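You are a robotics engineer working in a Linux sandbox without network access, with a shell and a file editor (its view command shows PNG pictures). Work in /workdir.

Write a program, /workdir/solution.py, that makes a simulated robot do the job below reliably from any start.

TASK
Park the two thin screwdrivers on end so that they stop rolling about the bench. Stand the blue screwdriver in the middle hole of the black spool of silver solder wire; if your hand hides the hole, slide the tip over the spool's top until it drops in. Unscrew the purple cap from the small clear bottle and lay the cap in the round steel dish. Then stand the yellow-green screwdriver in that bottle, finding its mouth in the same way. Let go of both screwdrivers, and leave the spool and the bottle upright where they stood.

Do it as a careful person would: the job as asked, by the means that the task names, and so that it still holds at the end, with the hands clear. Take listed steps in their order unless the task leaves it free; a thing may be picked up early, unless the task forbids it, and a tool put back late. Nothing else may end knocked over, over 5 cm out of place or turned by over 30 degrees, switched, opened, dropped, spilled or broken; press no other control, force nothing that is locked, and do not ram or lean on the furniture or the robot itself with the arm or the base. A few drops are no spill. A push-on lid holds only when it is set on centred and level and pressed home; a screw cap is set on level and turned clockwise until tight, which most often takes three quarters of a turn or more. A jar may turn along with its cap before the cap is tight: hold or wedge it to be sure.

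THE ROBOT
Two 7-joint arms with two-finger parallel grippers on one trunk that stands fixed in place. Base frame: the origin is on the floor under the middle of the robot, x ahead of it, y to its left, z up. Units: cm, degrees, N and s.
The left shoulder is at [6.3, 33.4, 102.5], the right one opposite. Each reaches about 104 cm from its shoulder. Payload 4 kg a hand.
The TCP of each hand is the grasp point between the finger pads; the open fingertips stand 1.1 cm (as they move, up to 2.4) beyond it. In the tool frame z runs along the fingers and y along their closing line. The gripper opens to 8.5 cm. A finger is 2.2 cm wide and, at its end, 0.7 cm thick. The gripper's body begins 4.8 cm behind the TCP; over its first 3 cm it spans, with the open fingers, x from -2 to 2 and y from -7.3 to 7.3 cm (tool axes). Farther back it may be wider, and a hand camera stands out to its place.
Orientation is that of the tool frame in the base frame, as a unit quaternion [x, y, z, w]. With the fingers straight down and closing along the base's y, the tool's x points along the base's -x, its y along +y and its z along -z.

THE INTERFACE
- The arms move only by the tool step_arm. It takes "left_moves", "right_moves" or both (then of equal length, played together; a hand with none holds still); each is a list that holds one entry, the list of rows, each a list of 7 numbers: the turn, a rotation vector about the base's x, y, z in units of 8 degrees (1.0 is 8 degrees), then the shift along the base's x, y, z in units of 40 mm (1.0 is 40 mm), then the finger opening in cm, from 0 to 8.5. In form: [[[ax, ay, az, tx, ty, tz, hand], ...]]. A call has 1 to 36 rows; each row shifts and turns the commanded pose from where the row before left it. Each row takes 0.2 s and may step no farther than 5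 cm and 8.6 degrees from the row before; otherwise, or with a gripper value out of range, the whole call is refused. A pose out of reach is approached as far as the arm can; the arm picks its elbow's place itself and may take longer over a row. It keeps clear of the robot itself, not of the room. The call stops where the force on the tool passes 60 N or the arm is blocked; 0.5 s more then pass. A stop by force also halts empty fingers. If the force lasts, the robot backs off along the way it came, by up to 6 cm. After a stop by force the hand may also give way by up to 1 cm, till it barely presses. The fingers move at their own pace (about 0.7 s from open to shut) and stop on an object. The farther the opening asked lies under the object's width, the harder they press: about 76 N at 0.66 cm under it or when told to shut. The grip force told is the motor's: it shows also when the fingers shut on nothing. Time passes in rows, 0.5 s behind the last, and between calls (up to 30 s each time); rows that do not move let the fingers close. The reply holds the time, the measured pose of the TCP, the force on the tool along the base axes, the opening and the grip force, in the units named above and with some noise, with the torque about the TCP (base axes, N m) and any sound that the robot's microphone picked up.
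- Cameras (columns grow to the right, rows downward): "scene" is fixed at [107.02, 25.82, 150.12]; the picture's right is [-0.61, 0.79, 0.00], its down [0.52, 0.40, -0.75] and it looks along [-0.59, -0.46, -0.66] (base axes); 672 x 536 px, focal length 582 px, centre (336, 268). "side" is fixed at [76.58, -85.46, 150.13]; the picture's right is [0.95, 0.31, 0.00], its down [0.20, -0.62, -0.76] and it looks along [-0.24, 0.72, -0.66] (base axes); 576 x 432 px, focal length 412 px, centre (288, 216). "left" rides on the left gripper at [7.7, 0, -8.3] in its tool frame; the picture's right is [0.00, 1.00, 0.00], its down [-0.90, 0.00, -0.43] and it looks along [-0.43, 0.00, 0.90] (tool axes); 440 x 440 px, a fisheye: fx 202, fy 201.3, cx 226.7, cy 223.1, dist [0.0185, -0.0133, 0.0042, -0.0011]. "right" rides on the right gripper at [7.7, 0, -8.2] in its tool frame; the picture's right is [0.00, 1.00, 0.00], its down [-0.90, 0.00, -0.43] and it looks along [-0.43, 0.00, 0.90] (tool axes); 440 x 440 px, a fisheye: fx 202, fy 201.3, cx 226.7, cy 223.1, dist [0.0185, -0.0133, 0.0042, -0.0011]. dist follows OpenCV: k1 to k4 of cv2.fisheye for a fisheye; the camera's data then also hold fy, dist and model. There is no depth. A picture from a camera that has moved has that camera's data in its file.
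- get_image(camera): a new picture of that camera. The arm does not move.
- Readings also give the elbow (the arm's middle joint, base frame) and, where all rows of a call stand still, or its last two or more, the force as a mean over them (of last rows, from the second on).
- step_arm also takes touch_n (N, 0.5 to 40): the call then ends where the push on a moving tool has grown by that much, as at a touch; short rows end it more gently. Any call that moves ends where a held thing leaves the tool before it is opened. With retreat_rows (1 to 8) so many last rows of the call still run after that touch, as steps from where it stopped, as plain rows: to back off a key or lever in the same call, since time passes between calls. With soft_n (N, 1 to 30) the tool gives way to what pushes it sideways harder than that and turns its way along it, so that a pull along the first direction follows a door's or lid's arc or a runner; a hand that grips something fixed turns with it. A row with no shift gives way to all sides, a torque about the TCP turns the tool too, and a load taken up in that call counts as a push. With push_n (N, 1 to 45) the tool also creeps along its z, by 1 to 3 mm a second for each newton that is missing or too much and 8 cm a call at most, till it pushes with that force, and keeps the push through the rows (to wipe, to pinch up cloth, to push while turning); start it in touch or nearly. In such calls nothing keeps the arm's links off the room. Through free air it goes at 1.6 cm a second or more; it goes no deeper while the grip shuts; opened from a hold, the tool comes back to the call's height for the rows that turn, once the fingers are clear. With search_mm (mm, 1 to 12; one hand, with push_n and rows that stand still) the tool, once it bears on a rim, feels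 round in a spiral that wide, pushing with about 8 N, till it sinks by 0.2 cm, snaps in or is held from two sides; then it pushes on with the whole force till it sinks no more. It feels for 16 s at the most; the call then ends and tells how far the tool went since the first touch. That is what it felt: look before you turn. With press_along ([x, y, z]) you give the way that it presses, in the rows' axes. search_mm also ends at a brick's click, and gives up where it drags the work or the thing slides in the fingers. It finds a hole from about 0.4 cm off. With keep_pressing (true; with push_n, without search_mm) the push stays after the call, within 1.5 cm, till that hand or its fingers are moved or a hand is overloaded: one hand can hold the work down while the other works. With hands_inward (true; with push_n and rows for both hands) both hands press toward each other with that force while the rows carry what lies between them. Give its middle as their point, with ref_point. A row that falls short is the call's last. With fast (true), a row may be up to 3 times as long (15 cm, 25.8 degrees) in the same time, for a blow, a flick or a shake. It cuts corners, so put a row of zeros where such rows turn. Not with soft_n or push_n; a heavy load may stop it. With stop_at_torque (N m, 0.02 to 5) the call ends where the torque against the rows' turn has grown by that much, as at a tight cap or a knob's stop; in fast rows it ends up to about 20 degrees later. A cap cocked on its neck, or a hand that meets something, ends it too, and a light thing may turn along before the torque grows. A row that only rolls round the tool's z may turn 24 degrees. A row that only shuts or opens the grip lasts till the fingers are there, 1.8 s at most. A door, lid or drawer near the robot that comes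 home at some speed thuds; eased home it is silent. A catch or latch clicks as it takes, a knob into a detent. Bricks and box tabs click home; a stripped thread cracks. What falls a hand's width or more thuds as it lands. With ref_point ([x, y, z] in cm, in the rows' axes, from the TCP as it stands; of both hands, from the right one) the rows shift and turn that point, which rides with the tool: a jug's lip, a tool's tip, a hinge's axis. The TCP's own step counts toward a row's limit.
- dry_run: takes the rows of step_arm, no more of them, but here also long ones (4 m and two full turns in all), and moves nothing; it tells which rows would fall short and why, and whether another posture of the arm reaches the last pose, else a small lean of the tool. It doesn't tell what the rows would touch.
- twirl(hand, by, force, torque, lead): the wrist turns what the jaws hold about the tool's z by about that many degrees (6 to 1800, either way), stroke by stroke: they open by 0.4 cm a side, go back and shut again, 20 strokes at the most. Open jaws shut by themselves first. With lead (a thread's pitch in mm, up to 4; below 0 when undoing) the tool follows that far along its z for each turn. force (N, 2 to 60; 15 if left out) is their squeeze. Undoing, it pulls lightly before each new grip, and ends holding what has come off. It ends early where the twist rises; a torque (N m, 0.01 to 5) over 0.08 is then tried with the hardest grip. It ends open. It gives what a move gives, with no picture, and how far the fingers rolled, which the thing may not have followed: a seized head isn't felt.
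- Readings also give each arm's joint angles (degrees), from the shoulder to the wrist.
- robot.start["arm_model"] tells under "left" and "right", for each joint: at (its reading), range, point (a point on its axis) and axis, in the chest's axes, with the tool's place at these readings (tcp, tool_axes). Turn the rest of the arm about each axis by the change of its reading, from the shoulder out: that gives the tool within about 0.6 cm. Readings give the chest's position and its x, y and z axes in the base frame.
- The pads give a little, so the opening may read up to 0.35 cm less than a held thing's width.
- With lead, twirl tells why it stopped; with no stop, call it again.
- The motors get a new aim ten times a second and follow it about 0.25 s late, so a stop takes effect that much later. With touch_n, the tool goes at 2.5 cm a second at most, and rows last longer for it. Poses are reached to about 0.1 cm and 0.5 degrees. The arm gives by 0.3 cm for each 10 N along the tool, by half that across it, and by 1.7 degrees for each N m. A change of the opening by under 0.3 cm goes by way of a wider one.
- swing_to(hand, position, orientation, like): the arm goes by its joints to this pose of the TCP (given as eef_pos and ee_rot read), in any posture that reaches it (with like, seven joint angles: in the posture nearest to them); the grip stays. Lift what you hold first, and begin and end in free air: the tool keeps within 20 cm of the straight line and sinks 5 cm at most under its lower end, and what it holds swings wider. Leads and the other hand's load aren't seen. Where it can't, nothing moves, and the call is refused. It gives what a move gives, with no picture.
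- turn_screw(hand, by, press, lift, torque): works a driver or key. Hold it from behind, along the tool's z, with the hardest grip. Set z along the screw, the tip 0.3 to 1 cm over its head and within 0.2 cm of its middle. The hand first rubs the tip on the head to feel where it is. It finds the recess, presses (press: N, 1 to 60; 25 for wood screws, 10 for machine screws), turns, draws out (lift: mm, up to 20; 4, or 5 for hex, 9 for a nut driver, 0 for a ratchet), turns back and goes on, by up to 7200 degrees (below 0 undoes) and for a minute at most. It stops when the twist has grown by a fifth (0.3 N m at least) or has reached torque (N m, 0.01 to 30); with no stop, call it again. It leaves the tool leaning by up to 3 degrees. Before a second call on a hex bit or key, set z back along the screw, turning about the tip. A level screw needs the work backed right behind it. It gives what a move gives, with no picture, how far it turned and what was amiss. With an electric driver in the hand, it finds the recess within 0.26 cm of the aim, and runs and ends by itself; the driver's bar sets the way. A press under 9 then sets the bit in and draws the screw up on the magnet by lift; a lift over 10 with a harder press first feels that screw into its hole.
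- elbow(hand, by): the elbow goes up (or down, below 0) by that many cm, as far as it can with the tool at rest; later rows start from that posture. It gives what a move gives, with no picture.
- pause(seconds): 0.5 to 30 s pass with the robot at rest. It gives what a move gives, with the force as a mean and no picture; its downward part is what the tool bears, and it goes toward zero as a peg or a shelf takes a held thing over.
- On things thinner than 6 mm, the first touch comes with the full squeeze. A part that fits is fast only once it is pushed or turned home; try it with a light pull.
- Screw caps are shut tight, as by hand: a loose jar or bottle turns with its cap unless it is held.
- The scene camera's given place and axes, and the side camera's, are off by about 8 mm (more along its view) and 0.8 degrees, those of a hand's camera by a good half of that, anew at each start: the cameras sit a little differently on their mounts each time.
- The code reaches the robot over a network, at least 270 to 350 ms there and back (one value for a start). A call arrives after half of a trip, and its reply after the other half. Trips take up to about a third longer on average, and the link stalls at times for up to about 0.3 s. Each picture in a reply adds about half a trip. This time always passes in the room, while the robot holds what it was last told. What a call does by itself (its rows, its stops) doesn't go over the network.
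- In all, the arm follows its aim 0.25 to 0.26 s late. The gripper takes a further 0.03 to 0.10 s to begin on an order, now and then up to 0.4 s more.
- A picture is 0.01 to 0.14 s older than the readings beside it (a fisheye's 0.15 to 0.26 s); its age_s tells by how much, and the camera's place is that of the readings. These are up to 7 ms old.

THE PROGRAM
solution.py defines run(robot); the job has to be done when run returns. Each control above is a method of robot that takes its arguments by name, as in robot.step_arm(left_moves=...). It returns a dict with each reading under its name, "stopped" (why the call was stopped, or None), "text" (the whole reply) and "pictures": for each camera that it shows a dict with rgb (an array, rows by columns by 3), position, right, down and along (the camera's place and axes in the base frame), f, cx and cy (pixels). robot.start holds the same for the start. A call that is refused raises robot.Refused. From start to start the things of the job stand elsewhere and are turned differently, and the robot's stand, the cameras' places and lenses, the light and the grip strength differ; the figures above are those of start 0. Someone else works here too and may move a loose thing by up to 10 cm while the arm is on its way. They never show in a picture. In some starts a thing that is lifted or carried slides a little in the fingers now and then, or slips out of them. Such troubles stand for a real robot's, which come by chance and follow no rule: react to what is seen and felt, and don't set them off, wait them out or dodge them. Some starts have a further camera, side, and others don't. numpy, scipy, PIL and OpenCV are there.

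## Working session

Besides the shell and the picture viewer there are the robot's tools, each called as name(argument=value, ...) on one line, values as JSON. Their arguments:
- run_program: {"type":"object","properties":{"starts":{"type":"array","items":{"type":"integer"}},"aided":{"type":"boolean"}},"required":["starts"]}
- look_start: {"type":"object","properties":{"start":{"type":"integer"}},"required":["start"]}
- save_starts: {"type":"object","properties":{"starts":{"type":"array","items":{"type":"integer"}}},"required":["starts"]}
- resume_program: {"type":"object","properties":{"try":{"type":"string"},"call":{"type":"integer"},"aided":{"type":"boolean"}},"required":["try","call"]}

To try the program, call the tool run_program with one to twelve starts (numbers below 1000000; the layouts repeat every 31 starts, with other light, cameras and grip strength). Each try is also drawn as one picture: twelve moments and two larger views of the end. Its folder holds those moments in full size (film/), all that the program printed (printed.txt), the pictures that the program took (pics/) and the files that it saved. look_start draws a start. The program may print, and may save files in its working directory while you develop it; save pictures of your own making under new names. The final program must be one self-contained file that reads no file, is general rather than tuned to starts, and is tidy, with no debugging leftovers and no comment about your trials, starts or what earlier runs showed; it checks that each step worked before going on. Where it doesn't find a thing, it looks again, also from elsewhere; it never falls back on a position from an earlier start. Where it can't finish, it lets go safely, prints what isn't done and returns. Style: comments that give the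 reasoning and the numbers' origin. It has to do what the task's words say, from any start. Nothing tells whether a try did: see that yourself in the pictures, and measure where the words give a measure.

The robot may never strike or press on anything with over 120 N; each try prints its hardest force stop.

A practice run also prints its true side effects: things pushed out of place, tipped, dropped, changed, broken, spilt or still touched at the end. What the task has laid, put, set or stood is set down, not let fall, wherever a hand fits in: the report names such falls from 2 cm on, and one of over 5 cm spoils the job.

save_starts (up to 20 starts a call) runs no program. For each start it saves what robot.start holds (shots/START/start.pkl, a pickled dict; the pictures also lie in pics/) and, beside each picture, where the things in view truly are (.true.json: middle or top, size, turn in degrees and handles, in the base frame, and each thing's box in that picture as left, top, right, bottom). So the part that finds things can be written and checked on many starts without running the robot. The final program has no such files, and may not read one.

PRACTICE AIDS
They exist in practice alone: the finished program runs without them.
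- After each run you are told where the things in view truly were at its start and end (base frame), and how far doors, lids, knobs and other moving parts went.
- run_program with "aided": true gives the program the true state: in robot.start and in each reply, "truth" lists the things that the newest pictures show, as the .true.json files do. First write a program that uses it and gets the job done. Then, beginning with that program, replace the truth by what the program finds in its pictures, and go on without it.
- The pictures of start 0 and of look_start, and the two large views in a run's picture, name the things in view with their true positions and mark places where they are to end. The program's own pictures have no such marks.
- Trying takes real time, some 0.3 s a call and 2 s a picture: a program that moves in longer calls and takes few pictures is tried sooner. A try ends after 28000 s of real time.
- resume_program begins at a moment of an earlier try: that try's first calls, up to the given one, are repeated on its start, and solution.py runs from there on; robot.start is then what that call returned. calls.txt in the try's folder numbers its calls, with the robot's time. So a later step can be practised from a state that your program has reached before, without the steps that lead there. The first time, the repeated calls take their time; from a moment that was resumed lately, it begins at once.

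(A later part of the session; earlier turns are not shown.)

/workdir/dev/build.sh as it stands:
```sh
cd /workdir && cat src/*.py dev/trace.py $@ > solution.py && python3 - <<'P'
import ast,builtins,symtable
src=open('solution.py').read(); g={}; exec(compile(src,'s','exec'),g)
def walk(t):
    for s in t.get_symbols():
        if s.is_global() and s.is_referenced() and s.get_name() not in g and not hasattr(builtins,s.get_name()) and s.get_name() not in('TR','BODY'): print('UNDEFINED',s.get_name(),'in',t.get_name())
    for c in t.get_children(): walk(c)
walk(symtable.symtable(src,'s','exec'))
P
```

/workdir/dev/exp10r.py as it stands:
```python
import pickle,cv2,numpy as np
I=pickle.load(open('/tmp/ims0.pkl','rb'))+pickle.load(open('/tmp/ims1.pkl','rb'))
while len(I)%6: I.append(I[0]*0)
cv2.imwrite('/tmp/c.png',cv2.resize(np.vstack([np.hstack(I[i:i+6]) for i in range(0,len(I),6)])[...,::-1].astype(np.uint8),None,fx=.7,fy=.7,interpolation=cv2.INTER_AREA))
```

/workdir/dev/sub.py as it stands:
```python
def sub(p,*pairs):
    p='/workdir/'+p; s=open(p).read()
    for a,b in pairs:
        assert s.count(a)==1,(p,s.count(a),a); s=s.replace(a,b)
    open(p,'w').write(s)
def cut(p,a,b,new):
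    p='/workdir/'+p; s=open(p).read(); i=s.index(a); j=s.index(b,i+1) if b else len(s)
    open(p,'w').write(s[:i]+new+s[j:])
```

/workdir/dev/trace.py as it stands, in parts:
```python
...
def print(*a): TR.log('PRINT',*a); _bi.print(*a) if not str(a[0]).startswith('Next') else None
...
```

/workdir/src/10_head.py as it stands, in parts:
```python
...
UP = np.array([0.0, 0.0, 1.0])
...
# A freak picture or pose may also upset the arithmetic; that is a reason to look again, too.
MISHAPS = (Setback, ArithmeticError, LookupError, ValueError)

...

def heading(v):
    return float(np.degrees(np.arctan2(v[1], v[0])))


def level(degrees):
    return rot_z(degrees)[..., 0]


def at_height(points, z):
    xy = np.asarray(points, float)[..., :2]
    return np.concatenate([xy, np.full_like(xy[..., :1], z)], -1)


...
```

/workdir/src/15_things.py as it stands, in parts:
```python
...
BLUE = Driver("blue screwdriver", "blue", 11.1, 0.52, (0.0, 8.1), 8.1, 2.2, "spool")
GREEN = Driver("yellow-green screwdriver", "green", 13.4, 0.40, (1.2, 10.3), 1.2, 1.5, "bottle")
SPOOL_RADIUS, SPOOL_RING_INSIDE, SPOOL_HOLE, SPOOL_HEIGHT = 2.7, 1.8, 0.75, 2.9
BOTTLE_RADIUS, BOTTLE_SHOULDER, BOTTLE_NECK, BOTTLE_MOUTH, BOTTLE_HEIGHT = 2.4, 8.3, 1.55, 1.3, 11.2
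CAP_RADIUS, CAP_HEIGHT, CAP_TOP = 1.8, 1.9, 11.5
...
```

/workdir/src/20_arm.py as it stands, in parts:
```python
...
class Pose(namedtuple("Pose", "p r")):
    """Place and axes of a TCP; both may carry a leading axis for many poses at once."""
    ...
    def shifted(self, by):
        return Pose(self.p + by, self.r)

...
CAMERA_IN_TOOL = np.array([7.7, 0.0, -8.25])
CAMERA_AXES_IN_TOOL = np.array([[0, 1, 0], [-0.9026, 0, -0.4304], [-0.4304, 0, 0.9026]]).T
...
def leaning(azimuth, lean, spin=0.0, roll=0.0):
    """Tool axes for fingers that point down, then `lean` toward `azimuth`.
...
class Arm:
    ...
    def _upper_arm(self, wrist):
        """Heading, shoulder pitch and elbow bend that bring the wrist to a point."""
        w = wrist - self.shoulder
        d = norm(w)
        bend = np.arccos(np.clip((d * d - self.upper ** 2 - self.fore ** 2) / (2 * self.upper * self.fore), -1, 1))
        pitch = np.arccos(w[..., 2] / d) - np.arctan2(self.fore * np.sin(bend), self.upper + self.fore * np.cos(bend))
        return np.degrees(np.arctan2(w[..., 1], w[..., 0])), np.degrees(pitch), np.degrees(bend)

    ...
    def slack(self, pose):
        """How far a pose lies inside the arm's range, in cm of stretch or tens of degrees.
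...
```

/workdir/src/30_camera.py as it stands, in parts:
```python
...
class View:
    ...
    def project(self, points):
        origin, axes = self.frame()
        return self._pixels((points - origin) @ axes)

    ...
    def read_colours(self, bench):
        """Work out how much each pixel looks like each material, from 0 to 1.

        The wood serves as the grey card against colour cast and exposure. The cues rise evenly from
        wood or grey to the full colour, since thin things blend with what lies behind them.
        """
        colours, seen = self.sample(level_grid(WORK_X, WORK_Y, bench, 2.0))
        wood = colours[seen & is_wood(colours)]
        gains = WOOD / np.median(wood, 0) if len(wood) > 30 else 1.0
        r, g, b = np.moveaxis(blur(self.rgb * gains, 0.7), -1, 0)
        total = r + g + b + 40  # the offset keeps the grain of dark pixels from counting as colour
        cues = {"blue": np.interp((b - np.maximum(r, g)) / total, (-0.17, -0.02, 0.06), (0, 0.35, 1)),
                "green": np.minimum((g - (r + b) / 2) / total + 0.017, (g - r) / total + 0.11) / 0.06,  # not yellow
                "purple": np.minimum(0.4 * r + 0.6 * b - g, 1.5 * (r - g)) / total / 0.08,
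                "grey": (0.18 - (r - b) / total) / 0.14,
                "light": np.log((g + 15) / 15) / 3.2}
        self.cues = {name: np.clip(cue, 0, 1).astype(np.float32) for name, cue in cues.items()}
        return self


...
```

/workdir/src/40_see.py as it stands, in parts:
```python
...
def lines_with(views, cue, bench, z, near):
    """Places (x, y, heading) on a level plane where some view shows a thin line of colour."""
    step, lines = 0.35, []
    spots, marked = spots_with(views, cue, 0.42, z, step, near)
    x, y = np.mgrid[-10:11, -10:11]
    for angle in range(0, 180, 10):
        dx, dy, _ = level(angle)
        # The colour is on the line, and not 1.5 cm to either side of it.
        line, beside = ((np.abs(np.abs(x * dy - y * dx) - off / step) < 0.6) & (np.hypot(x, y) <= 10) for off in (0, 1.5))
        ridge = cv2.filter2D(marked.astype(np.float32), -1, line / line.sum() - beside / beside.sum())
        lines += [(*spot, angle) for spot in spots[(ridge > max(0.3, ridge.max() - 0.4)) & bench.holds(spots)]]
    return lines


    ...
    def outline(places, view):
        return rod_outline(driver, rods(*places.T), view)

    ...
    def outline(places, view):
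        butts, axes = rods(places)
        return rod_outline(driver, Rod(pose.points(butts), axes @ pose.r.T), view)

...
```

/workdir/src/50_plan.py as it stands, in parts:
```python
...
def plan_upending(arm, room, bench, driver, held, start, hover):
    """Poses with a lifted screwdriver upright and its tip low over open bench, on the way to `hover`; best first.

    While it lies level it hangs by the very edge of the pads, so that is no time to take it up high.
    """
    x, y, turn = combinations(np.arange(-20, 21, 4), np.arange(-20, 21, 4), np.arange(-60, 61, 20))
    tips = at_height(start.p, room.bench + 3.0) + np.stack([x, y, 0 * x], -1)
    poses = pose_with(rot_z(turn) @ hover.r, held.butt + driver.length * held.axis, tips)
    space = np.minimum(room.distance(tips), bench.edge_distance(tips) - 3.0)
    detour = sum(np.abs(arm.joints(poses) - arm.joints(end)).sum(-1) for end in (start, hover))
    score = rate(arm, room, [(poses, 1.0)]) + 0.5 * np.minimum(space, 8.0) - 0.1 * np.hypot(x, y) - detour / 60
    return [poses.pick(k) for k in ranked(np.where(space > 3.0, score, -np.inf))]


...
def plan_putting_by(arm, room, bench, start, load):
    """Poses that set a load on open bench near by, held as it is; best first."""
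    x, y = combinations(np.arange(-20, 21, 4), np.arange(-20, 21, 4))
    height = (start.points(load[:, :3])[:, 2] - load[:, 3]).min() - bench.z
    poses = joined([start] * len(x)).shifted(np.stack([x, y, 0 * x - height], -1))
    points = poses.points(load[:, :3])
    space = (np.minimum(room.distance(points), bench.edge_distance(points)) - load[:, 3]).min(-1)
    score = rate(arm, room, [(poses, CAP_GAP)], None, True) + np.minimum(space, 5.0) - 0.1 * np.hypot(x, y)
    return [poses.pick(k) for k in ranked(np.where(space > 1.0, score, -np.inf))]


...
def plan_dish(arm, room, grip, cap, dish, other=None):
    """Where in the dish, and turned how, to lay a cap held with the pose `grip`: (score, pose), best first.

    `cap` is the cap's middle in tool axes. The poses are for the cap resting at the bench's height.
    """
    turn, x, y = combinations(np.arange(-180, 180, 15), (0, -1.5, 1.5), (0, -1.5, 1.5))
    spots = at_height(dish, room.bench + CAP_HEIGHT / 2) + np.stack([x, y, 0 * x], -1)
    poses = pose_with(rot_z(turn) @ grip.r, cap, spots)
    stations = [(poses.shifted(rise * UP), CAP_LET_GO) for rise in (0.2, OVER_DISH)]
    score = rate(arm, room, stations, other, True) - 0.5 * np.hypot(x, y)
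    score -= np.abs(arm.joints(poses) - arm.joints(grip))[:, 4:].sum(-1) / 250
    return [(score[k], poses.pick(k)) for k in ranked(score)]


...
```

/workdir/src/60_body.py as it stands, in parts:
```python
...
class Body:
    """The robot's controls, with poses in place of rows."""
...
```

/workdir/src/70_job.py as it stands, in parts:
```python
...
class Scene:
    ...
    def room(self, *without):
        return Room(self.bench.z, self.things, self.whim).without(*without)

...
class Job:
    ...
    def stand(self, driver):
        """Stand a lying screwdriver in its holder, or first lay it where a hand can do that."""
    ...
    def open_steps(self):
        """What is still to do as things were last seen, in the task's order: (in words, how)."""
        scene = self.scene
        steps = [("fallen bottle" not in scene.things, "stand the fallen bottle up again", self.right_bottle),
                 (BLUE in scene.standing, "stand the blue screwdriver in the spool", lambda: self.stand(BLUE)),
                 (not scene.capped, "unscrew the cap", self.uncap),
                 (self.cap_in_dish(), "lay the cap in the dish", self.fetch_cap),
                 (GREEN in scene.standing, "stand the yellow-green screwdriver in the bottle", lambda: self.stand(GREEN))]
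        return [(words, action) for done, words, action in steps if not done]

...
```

```bash
cd /workdir && python3 - <<'P'
exec(open('/workdir/dev/sub.py').read())
sub('src/30_camera.py',('(g - r) / total + 0.11)','(g - r) / total + 0.14)'))
P
export OMP_NUM_THREADS=1 OPENBLAS_NUM_THREADS=1; (python3 dev/exp10.py 0 > /tmp/a.txt 2>&1 & python3 dev/exp10.py 1 > /tmp/b.txt 2>&1; wait); cat /tmp/a.txt /tmp/b.txt; python3 dev/exp10r.py
```

```text
018.62 blue screwdriver FALSE 0.41 Rod(butt=array([ 84.72, -62.33,  78.52]), axis=array([-1.  ,  0.01,  0.  ]))
spool 29 0.71 0.13 [0.11 0.18]
dish 29 0.5 0.42 [0.16 0.23]
capped bottle 29 0.62 0.16 [0.15 0.37]
blue screwdriver 29 0.61 0.35 [0.07 0.41]
yellow-green screwdriver 29 0.64 0.5 [0.27 0.39]
spool 29 0.7 0.15 [0.08 0.15]
dish 29 0.53 0.44 [0.12 0.23]
capped bottle 29 0.63 0.17 [0.12 0.3 ]
blue screwdriver 29 0.66 0.33 [0.08 0.12]
yellow-green screwdriver 29 0.52 0.39 [0.1  0.39]
```

View /tmp/c.png

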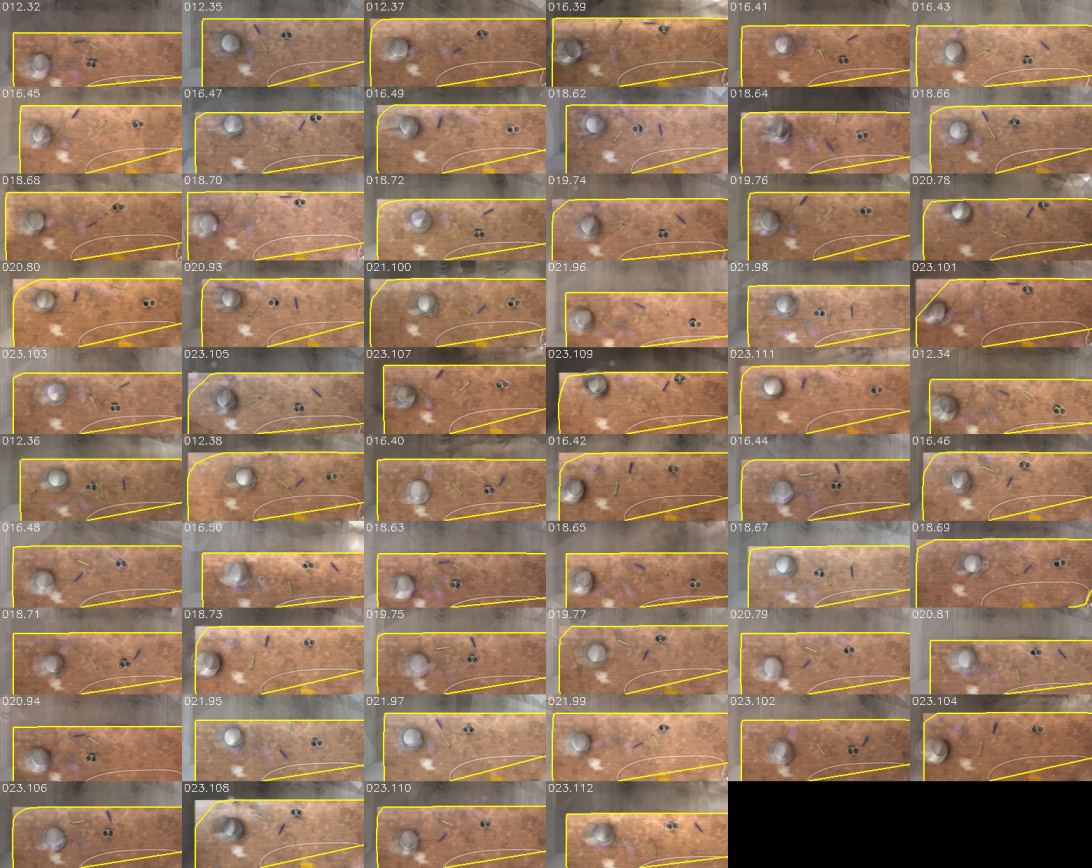

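```bash
cd /workdir && awk 'length>120{print FILENAME":"FNR": "$0}' src/*.py; python3 - <<'P'
import re,glob,ast,collections
s=''.join(open(f).read() for f in sorted(glob.glob('/workdir/src/*.py')))
t=ast.parse(s); defs=set(); used=collections.Counter()
for n in ast.walk(t):
    if isinstance(n,(ast.FunctionDef,ast.ClassDef)): defs.add(n.name)
    if isinstance(n,ast.Name):
        if isinstance(n.ctx,ast.Store): defs.add(n.id)
        else: used[n.id]+=1
    if isinstance(n,ast.Attribute):
        if isinstance(n.ctx,ast.Store): defs.add(n.attr)
        else: used[n.attr]+=1
    if isinstance(n,ast.arg): defs.add(n.arg)
print([d for d in defs if not used[d]])
for n in ast.walk(t):
    if isinstance(n,ast.FunctionDef):
        loads={m.id for m in ast.walk(n) if isinstance(m,ast.Name) and isinstance(m.ctx,ast.Load)}
        st={m.id for m in ast.walk(n) if isinstance(m,ast.Name) and isinstance(m.ctx,ast.Store)}|{a.arg for a in n.args.args}
        u=st-loads-{'_','self'}
        if u: print(n.name,u)
P
cat dev/trace.py; cat dev/noside.py; cat dev/tr.sh dev/seg.sh
```

```text
src/30_camera.py:77:                 outline = self.project(self.given_origin + (box - CAMERA_IN_TOOL) @ CAMERA_AXES_IN_TOOL @ self.given_axes.T)
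src/40_see.py:192:         line, beside = ((np.abs(np.abs(x * dy - y * dx) - off / step) < 0.6) & (np.hypot(x, y) <= 10) for off in (0, 1.5))
src/50_plan.py:179:     middles = at_height(rod.butt + rod.axis * driver.length / 2, room.bench + driver.radius) + np.stack([x, y, 0 * x], -1)
src/50_plan.py:188:         easy = np.max([other.slack(Pose(line[:, 1] + 2 * UP, leaning(np.degrees(np.arctan2(axes[:, 1], axes[:, 0])), 20, 180)))
src/50_plan.py:394:     rays = np.concatenate([target + (eyes - target)[:, None] * np.linspace(0.25, 1, 10)[:, None] for target in targets], 1)
src/70_job.py:638:                  (GREEN in scene.standing, "stand the yellow-green screwdriver in the bottle", lambda: self.stand(GREEN))]
['BOTTLE_NECK', '__init__', 'run', '_']


# ---- development only
import pickle as _pk, time as _tm, builtins as _bi, traceback as _tb
np.set_printoptions(precision=2,suppress=True,linewidth=170)
class Tracer:
    def __init__(s,robot):
        s.r=robot; s.start=robot.start; s.Refused=robot.Refused; s.n=0; s.truth={}; s.pics=[]; s.last=robot.start; s.f=open('trace.txt','w'); s.tag='start'; s.h_='left'; s.note(robot.start)
        for c,p in robot.start.get('pictures',{}).items(): s.keep(c,p)
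    def note(s,r):
        for t in r.get('truth',[]) or []:
            if t['name'] not in('blue screwdriver','green screwdriver','lid','solder spool','small clear bottle','steel parts dish'): continue
            o=s.truth.get(t['name'])
            if o and 'centre' in t and 'centre' in o and norm(np.array(o['centre'])-t['centre'])>0.25 and (t['foot_top_z'][0]<78.7): s.log('    TRUTH',t['name'],o['centre'],'->',t['centre'],t.get('yaw'),t.get('tilt'))
            s.truth[t['name']]=t
    def keep(s,c,p):
        p=dict(p); p['rgb']=cv2.imencode('.png',p['rgb'])[1]
        s.pics.append(dict(n=s.n,cam=c,pic=p,tag=s.tag,truth=dict(s.truth),state={k:v for k,v in s.last.items() if k not in('pictures','truth')}))
    def log(s,*a): _bi.print(f'[{s.n}]',*a,file=s.f,flush=True)
    def save(s): _pk.dump(s.pics,open('pics.pkl','wb'))
    def __getattr__(s,name):
        def call(**k):
            try: r=getattr(s.r,name)(**k)
            except s.r.Refused as e:
                s.n+=1; s.log(name,'REFUSED',e); raise
            s.n+=1; s.note(r)
            if name=='get_image': s.keep(k['camera'],r['pictures'][k['camera']])
            elif name=='pause' and k['seconds']==0.5: s.last=r
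            elif name=='dry_run':
                if 'every row' not in r['text']: s.log('  dry',r['text'][:250])
            else:
                s.last=r; h=k.get('hand') or ('left' if 'left_moves' in k else 'right' if 'right_moves' in k else s.h_); s.h_=h
                ex=[l for l in r['text'].split('\n') if not l.startswith(('left_','right_','time','chest')) and 'joints allow' not in l]
                F=max(norm(np.array(r[x+'_ft_force'])) for x in HANDS)
                s.log(' ',name[:5],h[0],len(k[h+'_moves'][0]) if h+'_moves' in k else '',k.get('touch_n',''),'t',r['time'],r[h+'_eef_pos'],'F',r.get(h+'_mean force',r[h+'_ft_force']),'g',r[h+'_finger_gap'],'q',[round(x) for x in r[h+'_joint angles']],f'BIGF {F:.0f}' if F>9 else '',' | '.join(ex).replace('; the commanded pose now lies on the row\'s line, as far along as the tool got','')[:230])
            return r
        return call
def _fmt(x):
    if isinstance(x,Driver): return x.colour
    if isinstance(x,Pose): return f'P{x.p}z{x.r[...,2]}'
    if isinstance(x,(tuple,list)): return '('+' '.join(_fmt(y) for y in x[:8])+')'
    if isinstance(x,View): return x.name[:2]
    if isinstance(x,(float,np.floating)): return f'{x:.2f}'
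    return str(x) if isinstance(x,(str,int,bool,np.bool_,np.ndarray,type(None))) else '.'
def _wrap(owner,name,tag=False,args=True):
    f=owner[name] if isinstance(owner,dict) else getattr(owner,name)
    def g(*a,**k):
        if tag: old=TR.tag; TR.tag=name; TR.log('>>',name,_fmt(a[1:]) if args else '')
        t=_tm.process_time()
        try: r=f(*a,**k)
        finally:
            if tag: TR.tag=old
        if name=='look': TR.log('  pics',len(TR.pics)-len(r),_fmt(r),TR.tag)
        elif name=='find': TR.log('   find',_fmt(a[1]),'near' if len(a)>3 and a[3] is not None else 'all',_fmt(r))
        elif name in('take_stance','reach_for_bottle'): TR.log('  ',name,_fmt(r))
        elif not tag: TR.log('  ',name,_fmt(r[:1] if isinstance(r,list) else r),'%.1fs'%(_tm.process_time()-t))
        return r
    owner.__setitem__(name,g) if isinstance(owner,dict) else setattr(owner,name,g)
for _n in ('upend','right_bottle','drag_free','pick','lay_down','insert','take_stance','lower','slide_in','let_go','measure','set_cap_down','uncap','reach_for_bottle','unscrew','fetch_cap','lay_in_dish'): _wrap(Job,_n,True,False)
for _n in ('get_ready','survey','close_look'): _wrap(Scene,_n,True,False)
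for _n in ('look','find','watch','go'): _wrap(Scene,_n)
for _n in ('calibrate','rough_height','find_held','find_standing','plan_lean','plan_relay','plan_drag','plan_righting','plan_direct','plan_cap_pick'): _wrap(globals(),_n)
def print(*a): TR.log('PRINT',*a); _bi.print(*a) if not str(a[0]).startswith('Next') else None
_run=run; _init=Body.__init__
def _binit(s,r): _init(s,r); globals()['BODY']=s
Body.__init__=_binit
def run(robot):
    global TR; TR=Tracer(robot)
    try: _run(TR)
    except Exception: TR.log('CRASH',_tb.format_exc()); raise
    finally: TR.save(); _pk.dump(BODY.camera_errors,open('err.pkl','wb')); _bi.print('calls',TR.n,'pics',len(TR.pics),'cpu %.0f'%_tm.process_time())

_binit2=Body.__init__
def _noside(s,r): _binit2(s,r); s.fixed_cameras=['scene']
Body.__init__=_noside
# tr.sh run start [before]
grep -v "find \|pics\|elbow" /workdir/runs/$(printf %03d $1)_start$2/trace.txt | sed 's/the force on the tool changed by as much as was asked/TOUCH/; s/ q \[[^]]*\]//; s/step_ //' | grep -B${3:-10} "PRINT Setback" | cut -c1-190
awk -F'[][]' "\$2>=$3 && \$2<=$4" /workdir/runs/$(printf %03d $1)_start$2/trace.txt | grep -v "find \(spool\|bottle\|dish\|blue\|green\)\|find_standing\|elbow\| go " | sed 's/the force on the tool changed by as much as was asked/TOUCH/; s/ q \[[^]]*\]//; s/step_ //' | cut -c1-190
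```

```bash
cd /workdir && python3 - <<'P'
exec(open('/workdir/dev/sub.py').read())
sub('src/10_head.py',('MISHAPS = (Setback, ArithmeticError, LookupError, ValueError)','MISHAPS = (Setback, ArithmeticError, LookupError, ValueError, cv2.error)'),
('''def heading(v):
    return float(np.degrees(np.arctan2(v[1], v[0])))''','''def heading(v):
    return np.degrees(np.arctan2(v[..., 1], v[..., 0]))'''))
sub('src/15_things.py',('BOTTLE_RADIUS, BOTTLE_SHOULDER, BOTTLE_NECK, BOTTLE_MOUTH, BOTTLE_HEIGHT = 2.4, 8.3, 1.55, 1.3, 11.2','BOTTLE_RADIUS, BOTTLE_SHOULDER, BOTTLE_MOUTH, BOTTLE_HEIGHT = 2.4, 8.3, 1.3, 11.2'))
sub('src/20_arm.py',('return np.degrees(np.arctan2(w[..., 1], w[..., 0])), np.degrees(pitch)','return heading(w), np.degrees(pitch)'))
sub('src/30_camera.py',('''                outline = self.project(self.given_origin + (box - CAMERA_IN_TOOL) @ CAMERA_AXES_IN_TOOL @ self.given_axes.T)
                cv2.fillConvexPoly(free, cv2.convexHull(outline.astype(np.int32)), 0)''',
'''                corners = self.given_origin + (box - CAMERA_IN_TOOL) @ CAMERA_AXES_IN_TOOL @ self.given_axes.T
                cv2.fillConvexPoly(free, cv2.convexHull(self.project(corners).astype(np.int32)), 0)'''))
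sub('src/40_see.py',('''        dx, dy, _ = level(angle)
        # The colour is on the line, and not 1.5 cm to either side of it.
        line, beside = ((np.abs(np.abs(x * dy - y * dx) - off / step) < 0.6) & (np.hypot(x, y) <= 10) for off in (0, 1.5))''',
'''        dx, dy, _ = level(angle)
        aside = np.abs(x * dy - y * dx)
        # The colour is on the line, and not 1.5 cm to either side of it.
        line, beside = ((np.abs(aside - off / step) < 0.6) & (np.hypot(x, y) <= 10) for off in (0, 1.5))'''))
sub('src/50_plan.py',('''    middles = at_height(rod.butt + rod.axis * driver.length / 2, room.bench + driver.radius) + np.stack([x, y, 0 * x], -1)''',
'''    middles = at_height(rod.butt + rod.axis * driver.length / 2 + level_shifts(x, y), room.bench + driver.radius)'''),
('''        easy = np.max([other.slack(Pose(line[:, 1] + 2 * UP, leaning(np.degrees(np.arctan2(axes[:, 1], axes[:, 0])), 20, 180)))
                       for other in arms.values()], 0)''','''        usual = Pose(line[:, 1] + 2 * UP, leaning(heading(axes), 20, 180))
        easy = np.max([other.slack(usual) for other in arms.values()], 0)'''),
('''    rays = np.concatenate([target + (eyes - target)[:, None] * np.linspace(0.25, 1, 10)[:, None] for target in targets], 1)''',
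'''    rays = np.concatenate([np.linspace(target, eyes, 13, axis=1)[:, 3:] for target in targets], 1)'''),
('at_height(start.p, room.bench + 3.0) + np.stack([x, y, 0 * x], -1)','at_height(start.p, room.bench + 3.0) + level_shifts(x, y)'),
('.shifted(np.stack([x, y, 0 * x - height], -1))','.shifted(level_shifts(x, y) - height * UP)'),
('room.bench + CAP_HEIGHT / 2) + np.stack([x, y, 0 * x], -1)','room.bench + CAP_HEIGHT / 2) + level_shifts(x, y)'))
sub('src/10_head.py',('''def at_height(points, z):''','''def level_shifts(x, y):
    return np.stack([x, y, np.zeros_like(x)], -1)


def at_height(points, z):'''))
sub('src/70_job.py',('''                 (BLUE in scene.standing, "stand the blue screwdriver in the spool", lambda: self.stand(BLUE)),''','''                 (BLUE in scene.standing, f"stand the {BLUE.name} in the spool", lambda: self.stand(BLUE)),'''),
('''"stand the yellow-green screwdriver in the bottle", lambda''','''f"stand the {GREEN.name} in the bottle", lambda'''))
P
grep -n "heading(" src/*.py | cut -c1-170; awk 'length>120{print FILENAME":"FNR": "$0}' src/*.py; sh dev/build.sh; time timeout 570 sh dev/mock2.sh 0 40
```

```text
src/10_head.py:84:def heading(v):
src/20_arm.py:134:        return heading(w), np.degrees(pitch), np.degrees(bend)
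src/20_arm.py:192:    return tipped(heading(rod.axis), -np.degrees(np.arcsin(rod.axis[2])))
src/50_plan.py:54:    azimuth = heading(rod.axis) + skew
src/50_plan.py:188:        usual = Pose(line[:, 1] + 2 * UP, leaning(heading(axes), 20, 180))
src/50_plan.py:259:    axes = leaning(heading(-fallen.axis), leans, spins, rolls)
src/70_job.py:253:        turn = tilt_of(seen) @ rot_z(heading(seen.axis) - heading(planned.axis)) @ tilt_of(planned).T
failed []
failed []
real	2m23.666s
user	4m31.100s
sys	0m3.241s
```

```bash
cd /workdir && cat src/*.py > backup/v024.py && cat > dev/mixside.py <<'P'

_binit2=Body.__init__
def _noside(s,r):
    _binit2(s,r)
    if int(abs(r.start['left_eef_pos'][0])*100)%2: s.fixed_cameras=['scene']; _bi.print('no side')
Body.__init__=_noside
P
sh dev/build.sh dev/mixside.py
```

```text
(no output)
```

run_program(starts=[108,124,125,126,127,128,129,130,131,132,133,134], aided=true)

```text
start 108: the program ran to its end; ended at 587 s after 372 calls; force stops 0; side effects: none; picture: runs/024_start108/film.png
truly, at the start (base frame, cm): blue screwdriver middle [73.0, -5.8, 78.5], turned 64.0 degrees; solder spool middle [59.9, 5.2, 79.4], turned 150.0 degrees; small clear bottle middle [55.2, -23.3, 83.6], turned 23.0 degrees; steel parts dish middle [69.9, -39.8, 80.1], turned -75.0 degrees; green screwdriver middle [63.2, -19.7, 78.4], turned 156.0 degrees; lid middle [55.2, -23.3, 88.6], turned 23.0 degrees
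truly, at the end (base frame, cm): blue screwdriver middle [60.5, 6.6, 83.1], turned -11.0 degrees; solder spool middle [59.9, 5.2, 79.4], turned 150.0 degrees; small clear bottle middle [55.2, -23.3, 83.6], turned 23.0 degrees; steel parts dish middle [69.9, -39.8, 80.1], turned -75.0 degrees; green screwdriver middle [55.6, -23.7, 85.1], turned -140.0 degrees; lid middle [70.1, -39.4, 79.3], turned -52.0 degrees; usb plug middle [84.6, 61.5, 110.0], turned 108.0 degrees; charging cable middle [88.6, 25.6, 78.2]; earbud middle [86.7, 60.3, 112.1], turned 130.0 degrees
truly, parts that move: charger switch turns from -9 (shut) to 9 (open) degrees: -9 at the start, -9 to -9 on the way, -9 at the end
no side
Setback: the blue screwdriver has moved.
Done: both screwdrivers stand and the cap lies in the dish.
calls 372 pics 110 cpu 46

start 124: the program ran to its end; ended at 449 s after 278 calls; force stops 0; side effects: none; picture: runs/024_start124/film.png
truly, at the start (base frame, cm): blue screwdriver middle [69.8, 5.7, 78.5], turned 100.0 degrees; solder spool middle [67.5, -9.9, 79.4], turned -40.0 degrees; small clear bottle middle [55.7, -22.7, 83.6], turned -36.0 degrees; steel parts dish middle [64.4, -40.9, 80.1], turned 57.0 degrees; green screwdriver middle [72.2, -24.1, 78.4], turned -128.0 degrees; lid middle [55.7, -22.7, 88.6], turned -36.0 degrees
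truly, at the end (base frame, cm): blue screwdriver middle [68.6, -11.9, 83.4], turned -149.0 degrees; solder spool middle [67.5, -9.9, 79.4], turned -40.0 degrees; small clear bottle middle [55.8, -22.8, 83.6], turned -36.0 degrees; steel parts dish middle [64.4, -40.9, 80.1], turned 57.0 degrees; green screwdriver middle [55.5, -22.5, 85.1], turned -128.0 degrees; lid middle [64.4, -40.8, 79.3], turned -49.0 degrees; charging cable middle [88.6, 30.6, 78.2]
truly, parts that move: charger switch turns from -9 (shut) to 9 (open) degrees: -9 at the start, -9 to -9 on the way, -9 at the end
no side
Done: both screwdrivers stand and the cap lies in the dish.
calls 278 pics 74 cpu 22

start 125: the program ran to its end; ended at 467 s after 302 calls; force stops 0; side effects: none; picture: runs/024_start125/film.png
truly, at the start (base frame, cm): blue screwdriver middle [67.4, -21.1, 78.5], turned 8.0 degrees; solder spool middle [82.2, -10.6, 79.4], turned 6.0 degrees; small clear bottle middle [81.6, -25.1, 83.6], turned 0.0 degrees; steel parts dish middle [82.5, -46.9, 80.1], turned -42.0 degrees; green screwdriver middle [71.6, -7.9, 78.4], turned 148.0 degrees
truly, at the end (base frame, cm): blue screwdriver middle [83.2, -9.4, 83.1], turned -20.0 degrees; solder spool middle [82.2, -10.6, 79.4], turned 6.0 degrees; small clear bottle middle [81.7, -25.2, 83.6], turned 3.0 degrees; steel parts dish middle [82.5, -46.9, 80.1], turned -42.0 degrees; green screwdriver middle [81.4, -25.0, 85.1], turned -132.0 degrees; lid middle [82.7, -47.0, 79.3], turned -90.0 degrees
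truly, parts that move: top bench drawer unit drawer slides from 0 (shut) to 273 (open) mm: 0 at the start, 0 to 0 on the way, 0 at the end; charger switch turns from -9 (shut) to 9 (open) degrees: -9 at the start, -9 to -9 on the way, -9 at the end; heater knob turns from 0 (shut) to 120 (open) degrees: 0 at the start, 0 to 0 on the way, 0 at the end
no side
Done: both screwdrivers stand and the cap lies in the dish.
calls 302 pics 74 cpu 18

start 126: the program ran to its end; ended at 735 s after 472 calls; force stops 0; side effects: none; picture: runs/024_start126/film.png
truly, at the start (base frame, cm): blue screwdriver middle [79.2, -4.7, 78.5], turned -50.0 degrees; solder spool middle [71.7, 18.9, 79.4], turned 28.0 degrees; small clear bottle middle [73.5, -19.5, 83.6], turned 180.0 degrees; steel parts dish middle [67.9, -39.3, 80.1], turned -23.0 degrees; green screwdriver middle [61.8, 0.4, 78.4], turned 83.0 degrees; lid middle [73.5, -19.5, 88.6], turned 180.0 degrees
truly, at the end (base frame, cm): blue screwdriver middle [73.1, 19.6, 83.1], turned -42.0 degrees; solder spool middle [71.7, 18.9, 79.4], turned 28.0 degrees; small clear bottle middle [73.6, -19.5, 83.6], turned 180.0 degrees; steel parts dish middle [67.9, -39.3, 80.1], turned -23.0 degrees; green screwdriver middle [73.1, -19.5, 85.1], turned -35.0 degrees; lid middle [68.2, -39.4, 79.3], turned 164.0 degrees; usb plug middle [89.6, 61.5, 110.0], turned 108.0 degrees; charging cable middle [93.6, 25.6, 78.2]; earbud middle [91.7, 60.3, 112.1], turned 130.0 degrees
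truly, parts that move: charger switch turns from -9 (shut) to 9 (open) degrees: -9 at the start, -9 to -9 on the way, -9 at the end; top bench drawer unit drawer slides from 0 (shut) to 273 (open) mm: 0 at the start, 0 to 0 on the way, 0 at the end
no side
Setback: the fingers missed the yellow-green screwdriver.
Setback: the right hand has lost what it held.
Setback: the left hand has lost what it held.
Done: both screwdrivers stand and the cap lies in the dish.
calls 472 pics 131 cpu 46

start 127: the program ran to its end; ended at 663 s after 439 calls; force stops 0; side effects: none; picture: runs/024_start127/film.png
truly, at the start (base frame, cm): blue screwdriver middle [69.3, -10.7, 78.5], turned -25.0 degrees; solder spool middle [81.8, 28.6, 79.4], turned 100.0 degrees; small clear bottle middle [81.6, -20.0, 83.6], turned -94.0 degrees; steel parts dish middle [79.0, -48.7, 80.1], turned -21.0 degrees; green screwdriver middle [71.8, 6.3, 78.4], turned -43.0 degrees
truly, at the end (base frame, cm): blue screwdriver middle [83.1, 27.8, 83.1], turned -30.0 degrees; solder spool middle [81.8, 28.6, 79.4], turned 100.0 degrees; small clear bottle middle [81.6, -20.1, 83.6], turned -94.0 degrees; steel parts dish middle [79.0, -48.7, 80.1], turned -21.0 degrees; green screwdriver middle [81.2, -20.0, 85.1], turned -89.0 degrees; lid middle [78.9, -48.7, 79.3], turned -141.0 degrees
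truly, parts that move: charger switch turns from -9 (shut) to 9 (open) degrees: -9 at the start, -9 to -9 on the way, -9 at the end; heater knob turns from 0 (shut) to 120 (open) degrees: 0 at the start, 0 to 0 on the way, 0 at the end
Setback: the right hand has lost what it held.
Setback: the left hand has lost what it held.
Done: both screwdrivers stand and the cap lies in the dish.
calls 439 pics 136 cpu 36

start 128: the program ran to its end; ended at 501 s after 333 calls; force stops 0; side effects: none; picture: runs/024_start128/film.png
truly, at the start (base frame, cm): blue screwdriver middle [57.2, -23.3, 78.5], turned -60.0 degrees; solder spool middle [62.6, -1.5, 79.4], turned 49.0 degrees; small clear bottle middle [72.0, -28.4, 83.6], turned 78.0 degrees; steel parts dish middle [68.2, -41.5, 80.1], turned -94.0 degrees; green screwdriver middle [69.7, -18.2, 78.4], turned -60.0 degrees
truly, at the end (base frame, cm): blue screwdriver middle [61.8, -0.3, 83.2], turned 28.0 degrees; solder spool middle [62.6, -1.5, 79.4], turned 49.0 degrees; small clear bottle middle [72.0, -28.4, 83.6], turned 79.0 degrees; steel parts dish middle [68.2, -41.5, 80.1], turned -94.0 degrees; green screwdriver middle [71.7, -28.8, 85.1], turned -28.0 degrees; lid middle [68.2, -41.7, 79.3], turned 23.0 degrees; charging cable middle [88.6, 30.6, 78.2]
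truly, parts that move: charger switch turns from -9 (shut) to 9 (open) degrees: -9 at the start, -9 to -9 on the way, -9 at the end; top bench drawer unit drawer slides from 0 (shut) to 273 (open) mm: 0 at the start, 0 to 0 on the way, 0 at the end
Setback: the blue screwdriver has moved.
Done: both screwdrivers stand and the cap lies in the dish.
calls 333 pics 108 cpu 34

start 129: the program ran to its end; ended at 657 s after 397 calls; force stops 0; side effects: none; picture: runs/024_start129/film.png
truly, at the start (base frame, cm): blue screwdriver middle [75.3, 12.3, 78.5], turned 95.0 degrees; solder spool middle [74.8, -10.5, 79.4], turned -11.0 degrees; small clear bottle middle [81.7, -19.6, 83.6], turned 77.0 degrees; steel parts dish middle [68.6, -35.4, 80.1], turned 132.0 degrees; green screwdriver middle [77.7, -4.0, 78.4], turned -76.0 degrees
truly, at the end (base frame, cm): blue screwdriver middle [73.7, -9.6, 83.2], turned -6.0 degrees; solder spool middle [74.8, -10.5, 79.4], turned -11.0 degrees; small clear bottle middle [81.7, -19.6, 83.6], turned 77.0 degrees; steel parts dish middle [68.6, -35.4, 80.1], turned 132.0 degrees; green screwdriver middle [77.7, -4.0, 78.4], turned -76.0 degrees; lid middle [81.7, -19.6, 88.6], turned 77.0 degrees; charging cable middle [93.6, 30.6, 78.2]
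truly, parts that move: charger switch turns from -9 (shut) to 9 (open) degrees: -9 at the start, -9 to -9 on the way, -9 at the end; top bench drawer unit drawer slides from 0 (shut) to 273 (open) mm: 0 at the start, 0 to 0 on the way, 0 at the end
no side
Setback: the yellow-green screwdriver has moved.
Setback: the yellow-green screwdriver has moved.
Setback: the yellow-green screwdriver has moved.
Setback: the two hands can't get at the bottle together.
Setback: the yellow-green screwdriver has moved.
Setback: the two hands can't get at the bottle together.
Setback: the yellow-green screwdriver has moved.
Setback: the yellow-green screwdriver has moved.
Setback: the yellow-green screwdriver has moved.
Setback: the yellow-green screwdriver has moved.
Setback: the yellow-green screwdriver has moved.
Setback: the two hands can't get at the bottle together.
Setback: the two hands can't get at the bottle together.
Setback: the yellow-green screwdriver has moved.
Not done: unscrew the cap; lay the cap in the dish; stand the yellow-green screwdriver in the bottle.
calls 397 pics 109 cpu 47

start 130: the program ran to its end; ended at 465 s after 304 calls; force stops 0; side effects: none; picture: runs/024_start130/film.png
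truly, at the start (base frame, cm): blue screwdriver middle [73.0, -9.2, 78.5], turned -151.0 degrees; solder spool middle [61.5, 7.6, 79.4], turned -89.0 degrees; small clear bottle middle [70.4, -21.7, 83.6], turned 129.0 degrees; steel parts dish middle [71.2, -50.7, 80.1], turned 93.0 degrees; green screwdriver middle [72.1, 2.8, 78.4], turned 119.0 degrees; lid middle [70.4, -21.7, 88.6], turned 129.0 degrees
truly, at the end (base frame, cm): blue screwdriver middle [62.3, 8.9, 83.2], turned -110.0 degrees; solder spool middle [61.5, 7.6, 79.4], turned -89.0 degrees; small clear bottle middle [70.2, -21.7, 83.6], turned 134.0 degrees; steel parts dish middle [71.2, -50.7, 80.1], turned 93.0 degrees; green screwdriver middle [70.2, -21.3, 85.1], turned -180.0 degrees; lid middle [71.5, -50.7, 79.3], turned 99.0 degrees; usb plug middle [84.6, 56.5, 110.0], turned 108.0 degrees; earbud middle [86.7, 55.3, 112.1], turned 130.0 degrees; thick usb cable middle [84.9, 55.9, 121.7]; earphone cable middle [86.9, 55.4, 122.1]; usb plug middle [86.0, 57.1, 121.7], turned 139.0 degrees; charging cable middle [88.6, 20.6, 78.2]; neckband pod middle [88.0, 61.5, 105.9], turned 141.0 degrees; usb plug middle [92.7, 58.4, 106.6], turned 129.0 degrees
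truly, parts that move: charger switch turns from -9 (shut) to 9 (open) degrees: -9 at the start, -9 to -9 on the way, -9 at the end; top bench drawer unit drawer slides from 0 (shut) to 273 (open) mm: 0 at the start, 0 to 0 on the way, 0 at the end
Done: both screwdrivers stand and the cap lies in the dish.
calls 304 pics 96 cpu 27

start 131: the program ran to its end; ended at 506 s after 340 calls; force stops 0; side effects: none; picture: runs/024_start131/film.png
truly, at the start (base frame, cm): blue screwdriver middle [73.4, 6.6, 78.5], turned 47.0 degrees; solder spool middle [67.8, 28.9, 79.4], turned -71.0 degrees; small clear bottle middle [55.8, -7.4, 83.6], turned -30.0 degrees; steel parts dish middle [68.0, -31.4, 80.1], turned 91.0 degrees; green screwdriver middle [72.7, -4.6, 78.4], turned -38.0 degrees; lid middle [55.8, -7.4, 88.6], turned -30.0 degrees
truly, at the end (base frame, cm): blue screwdriver middle [68.5, 30.3, 83.1], turned -47.0 degrees; solder spool middle [67.8, 28.9, 79.4], turned -71.0 degrees; small clear bottle middle [55.9, -7.6, 83.6], turned -27.0 degrees; steel parts dish middle [68.0, -31.4, 80.1], turned 91.0 degrees; green screwdriver middle [55.7, -8.0, 85.1], turned -169.0 degrees; lid middle [68.0, -31.1, 79.3], turned -58.0 degrees; usb plug middle [84.6, 56.5, 110.0], turned 108.0 degrees; earbud middle [86.7, 55.3, 112.1], turned 130.0 degrees; thick usb cable middle [84.9, 55.9, 121.7]; earbud middle [87.6, 55.3, 120.3], turned 127.0 degrees; charging cable middle [88.6, 20.6, 78.2]; neckband pod middle [88.0, 61.5, 105.9], turned 141.0 degrees; usb plug middle [92.7, 58.4, 106.6], turned 129.0 degrees
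truly, parts that move: charger switch turns from -9 (shut) to 9 (open) degrees: -9 at the start, -9 to -9 on the way, -9 at the end
Done: both screwdrivers stand and the cap lies in the dish.
calls 340 pics 112 cpu 30

start 132: the program ran to its end; ended at 483 s after 311 calls; force stops 0; side effects: none; picture: runs/024_start132/film.png
truly, at the start (base frame, cm): blue screwdriver middle [54.2, -3.9, 78.5], turned -2.0 degrees; solder spool middle [58.4, 7.5, 79.4], turned 170.0 degrees; small clear bottle middle [72.4, -28.5, 83.6], turned 41.0 degrees; steel parts dish middle [72.7, -56.6, 80.1], turned 149.0 degrees; green screwdriver middle [57.8, -26.3, 78.4], turned 54.0 degrees; lid middle [72.4, -28.5, 88.6], turned 41.0 degrees
truly, at the end (base frame, cm): blue screwdriver middle [58.7, 8.9, 83.1], turned -29.0 degrees; solder spool middle [58.4, 7.4, 79.4], turned 170.0 degrees; small clear bottle middle [72.3, -28.5, 83.6], turned 41.0 degrees; steel parts dish middle [72.7, -56.6, 80.1], turned 149.0 degrees; green screwdriver middle [72.5, -28.1, 85.1], turned -170.0 degrees; lid middle [73.0, -56.8, 79.3], turned 10.0 degrees; charging cable middle [88.6, 20.6, 78.2]; neckband pod middle [88.0, 61.5, 105.9], turned 141.0 degrees; usb plug middle [92.7, 58.4, 106.6], turned 129.0 degrees
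truly, parts that move: charger switch turns from -9 (shut) to 9 (open) degrees: -9 at the start, -9 to -9 on the way, -9 at the end; heater knob turns from 0 (shut) to 120 (open) degrees: 0 at the start, 0 to 0 on the way, 0 at the end; top bench drawer unit drawer slides from 0 (shut) to 273 (open) mm: 0 at the start, 0 to 0 on the way, 0 at the end
no side
Done: both screwdrivers stand and the cap lies in the dish.
calls 311 pics 83 cpu 24

start 133: the program ran to its end; ended at 526 s after 350 calls; force stops 0; side effects: none; picture: runs/024_start133/film.png
truly, at the start (base frame, cm): blue screwdriver middle [72.4, 21.1, 78.5], turned 61.0 degrees; solder spool middle [77.0, 12.6, 79.4], turned 145.0 degrees; small clear bottle middle [63.0, -29.7, 83.6], turned -177.0 degrees; steel parts dish middle [77.3, -37.0, 80.1], turned -136.0 degrees; green screwdriver middle [76.4, -10.0, 78.4], turned -55.0 degrees; lid middle [63.0, -29.7, 88.6], turned -177.0 degrees
truly, at the end (base frame, cm): blue screwdriver middle [77.1, 14.1, 83.2], turned -55.0 degrees; solder spool middle [77.0, 12.6, 79.4], turned 145.0 degrees; small clear bottle middle [63.0, -29.7, 83.6], turned -177.0 degrees; steel parts dish middle [77.3, -37.0, 80.1], turned -136.0 degrees; green screwdriver middle [62.6, -29.7, 85.1], turned -99.0 degrees; lid middle [77.4, -36.9, 79.3], turned 94.0 degrees; charging cable middle [93.6, 25.6, 78.2]
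truly, parts that move: charger switch turns from -9 (shut) to 9 (open) degrees: -9 at the start, -9 to -9 on the way, -9 at the end
Done: both screwdrivers stand and the cap lies in the dish.
calls 350 pics 112 cpu 31

start 134: the program ran to its end; ended at 684 s after 447 calls; force stops 0; side effects: none; picture: runs/024_start134/film.png
truly, at the start (base frame, cm): blue screwdriver middle [65.5, 11.1, 78.5], turned 28.0 degrees; solder spool middle [80.0, 5.9, 79.4], turned 168.0 degrees; small clear bottle middle [66.5, -21.6, 83.6], turned 45.0 degrees; steel parts dish middle [69.2, -35.9, 80.1], turned -91.0 degrees; green screwdriver middle [77.7, -8.7, 78.4], turned 117.0 degrees; lid middle [66.5, -21.6, 88.6], turned 45.0 degrees
truly, at the end (base frame, cm): blue screwdriver middle [81.3, 6.7, 83.1], turned -76.0 degrees; solder spool middle [80.0, 5.9, 79.4], turned 168.0 degrees; small clear bottle middle [66.5, -21.6, 83.6], turned 45.0 degrees; steel parts dish middle [69.2, -35.9, 80.1], turned -91.0 degrees; green screwdriver middle [66.1, -21.6, 85.1], turned 0.0 degrees; lid middle [69.3, -35.9, 79.3], turned 29.0 degrees; usb plug middle [89.6, 61.5, 110.0], turned 108.0 degrees; earbud middle [91.7, 60.3, 112.1], turned 130.0 degrees; charging cable middle [93.6, 25.6, 78.2]
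truly, parts that move: charger switch turns from -9 (shut) to 9 (open) degrees: -9 at the start, -9 to -9 on the way, -9 at the end
no side
Setback: the right hand has lost what it held.
Setback: the yellow-green screwdriver and the bottle can't both be made out.
Setback: the right hand has lost what it held.
Done: both screwdrivers stand and the cap lies in the dish.
calls 447 pics 116 cpu 36
```

```bash
cd /workdir && grep "find green\|PRINT\|pics\|reach_for_bottle" runs/024_start129/trace.txt | sed -n 1,90p | cut -c1-170
```

```text
[52]   pics 13 (le ri sc) survey
[52]    find green all (0.64 ([84.58 -2.14 78.33] [-0.97 -0.26  0.  ]) False)
[52] PRINT Next: stand the blue screwdriver in the spool.
[61]   pics 16 (le ri sc) pick
[61]    find green near (0.67 ([84.51 -2.23 78.33] [-0.97 -0.26  0.  ]) False)
[67]   pics 19 (le ri sc) pick
[67]    find green near (0.69 ([84.4  -2.25 78.33] [-0.97 -0.26  0.  ]) False)
[90]   pics 22 (ri le sc) measure
[98]   pics 25 (ri le sc) measure
[107]   pics 28 (le ri sc) let_go
[120]   pics 31 (le ri sc) survey
[120]    find green near (0.58 ([84.51 -2.21 78.33] [-0.97 -0.25  0.  ]) False)
[120] PRINT Next: unscrew the cap.
[120] >> reach_for_bottle 
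[132]   pics 34 (le ri sc) reach_for_bottle
[132]    find green near (0.66 ([69.7  -4.01 78.33] [1.   0.02 0.  ]) False)
[132] PRINT Setback: the yellow-green screwdriver has moved.
[147]   pics 37 (le ri sc) survey
[147]    find green near (0.58 ([84.51 -2.21 78.33] [-0.97 -0.25  0.  ]) False)
[147] PRINT Next: unscrew the cap.
[147] >> reach_for_bottle 
[159]   pics 40 (le ri sc) reach_for_bottle
[159]    find green near (0.65 ([69.97 -3.94 78.33] [1.   0.04 0.  ]) False)
[159] PRINT Setback: the yellow-green screwdriver has moved.
[173]   pics 43 (le ri sc) survey
[173]    find green near (0.58 ([84.62 -2.11 78.33] [-0.97 -0.26  0.  ]) False)
[173] PRINT Next: unscrew the cap.
[173] >> reach_for_bottle 
[184]   pics 46 (le ri sc) reach_for_bottle
[184]    find green near (0.67 ([69.65 -3.71 78.33] [ 1.   -0.01  0.  ]) False)
[184] PRINT Setback: the yellow-green screwdriver has moved.
[199]   pics 49 (le ri sc) survey
[199]    find green near (0.58 ([84.49 -2.28 78.33] [-0.97 -0.24  0.  ]) False)
[199] PRINT Next: unscrew the cap.
[199] >> reach_for_bottle 
[199] PRINT Setback: the two hands can't get at the bottle together.
[203]   pics 52 (le ri sc) survey
[203]    find green near (0.58 ([84.52 -2.2  78.33] [-0.97 -0.25  0.  ]) False)
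[203] PRINT Next: unscrew the cap.
[203] >> reach_for_bottle 
[214]   pics 55 (le ri sc) reach_for_bottle
[214]    find green near (0.65 ([69.78 -3.73 78.33] [ 1.   -0.01  0.  ]) False)
[214] PRINT Setback: the yellow-green screwdriver has moved.
[228]   pics 58 (le ri sc) survey
[228]    find green near (0.59 ([84.59 -2.14 78.33] [-0.97 -0.25  0.  ]) False)
[228] PRINT Next: unscrew the cap.
[228] >> reach_for_bottle 
[228] PRINT Setback: the two hands can't get at the bottle together.
[232]   pics 61 (le ri sc) survey
[232]    find green near (0.59 ([84.53 -2.21 78.33] [-0.97 -0.25  0.  ]) False)
[232] PRINT Next: unscrew the cap.
[232] >> reach_for_bottle 
[243]   pics 64 (le ri sc) reach_for_bottle
[243]    find green near (0.70 ([69.64 -4.08 78.33] [1.   0.02 0.  ]) False)
[243] PRINT Setback: the yellow-green screwdriver has moved.
[257]   pics 67 (le ri sc) survey
[257]    find green near (0.58 ([84.58 -2.16 78.33] [-0.97 -0.25  0.  ]) False)
[257] PRINT Next: unscrew the cap.
[257] >> reach_for_bottle 
[266]   pics 70 (le ri sc) reach_for_bottle
[266]    find green near (0.55 ([84.54 -1.8  78.33] [-0.96 -0.29  0.  ]) False)
[272]   pics 73 (le ri sc) reach_for_bottle
[272]    find green near (0.65 ([70.7  -6.15 78.33] [0.96 0.28 0.  ]) False)
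[272] PRINT Setback: the yellow-green screwdriver has moved.
[282]   pics 76 (le ri sc) survey
[282]    find green near (0.59 ([84.63 -2.15 78.33] [-0.97 -0.25  0.  ]) False)
[282] PRINT Next: unscrew the cap.
[282] >> reach_for_bottle 
[293]   pics 79 (le ri sc) reach_for_bottle
[293]    find green near (0.65 ([69.86 -3.74 78.33] [1.   0.01 0.  ]) False)
[293] PRINT Setback: the yellow-green screwdriver has moved.
[307]   pics 82 (le ri sc) survey
[307]    find green near (0.58 ([84.56 -2.18 78.33] [-0.97 -0.25  0.  ]) False)
[307] PRINT Next: unscrew the cap.
[307] >> reach_for_bottle 
[318]   pics 85 (le ri sc) reach_for_bottle
[318]    find green near (0.60 ([69.42 -3.25 78.33] [ 1.   -0.09  0.  ]) False)
[318] PRINT Setback: the yellow-green screwdriver has moved.
[332]   pics 88 (le ri sc) survey
[332]    find green near (0.57 ([84.52 -2.21 78.33] [-0.97 -0.25  0.  ]) False)
[332] PRINT Next: unscrew the cap.
[332] >> reach_for_bottle 
[343]   pics 91 (le ri sc) reach_for_bottle
[343]    find green near (0.57 ([84.6  -1.77 78.33] [-0.96 -0.28  0.  ]) False)
[349]   pics 94 (le ri sc) reach_for_bottle
[349]    find green near (0.64 ([70.48 -5.58 78.33] [0.97 0.23 0.  ]) False)
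[349] PRINT Setback: the yellow-green screwdriver has moved.
[365]   pics 97 (le ri sc) survey
[365]    find green near (0.58 ([84.54 -2.2  78.33] [-0.97 -0.25  0.  ]) False)
[365] PRINT Next: unscrew the cap.
```

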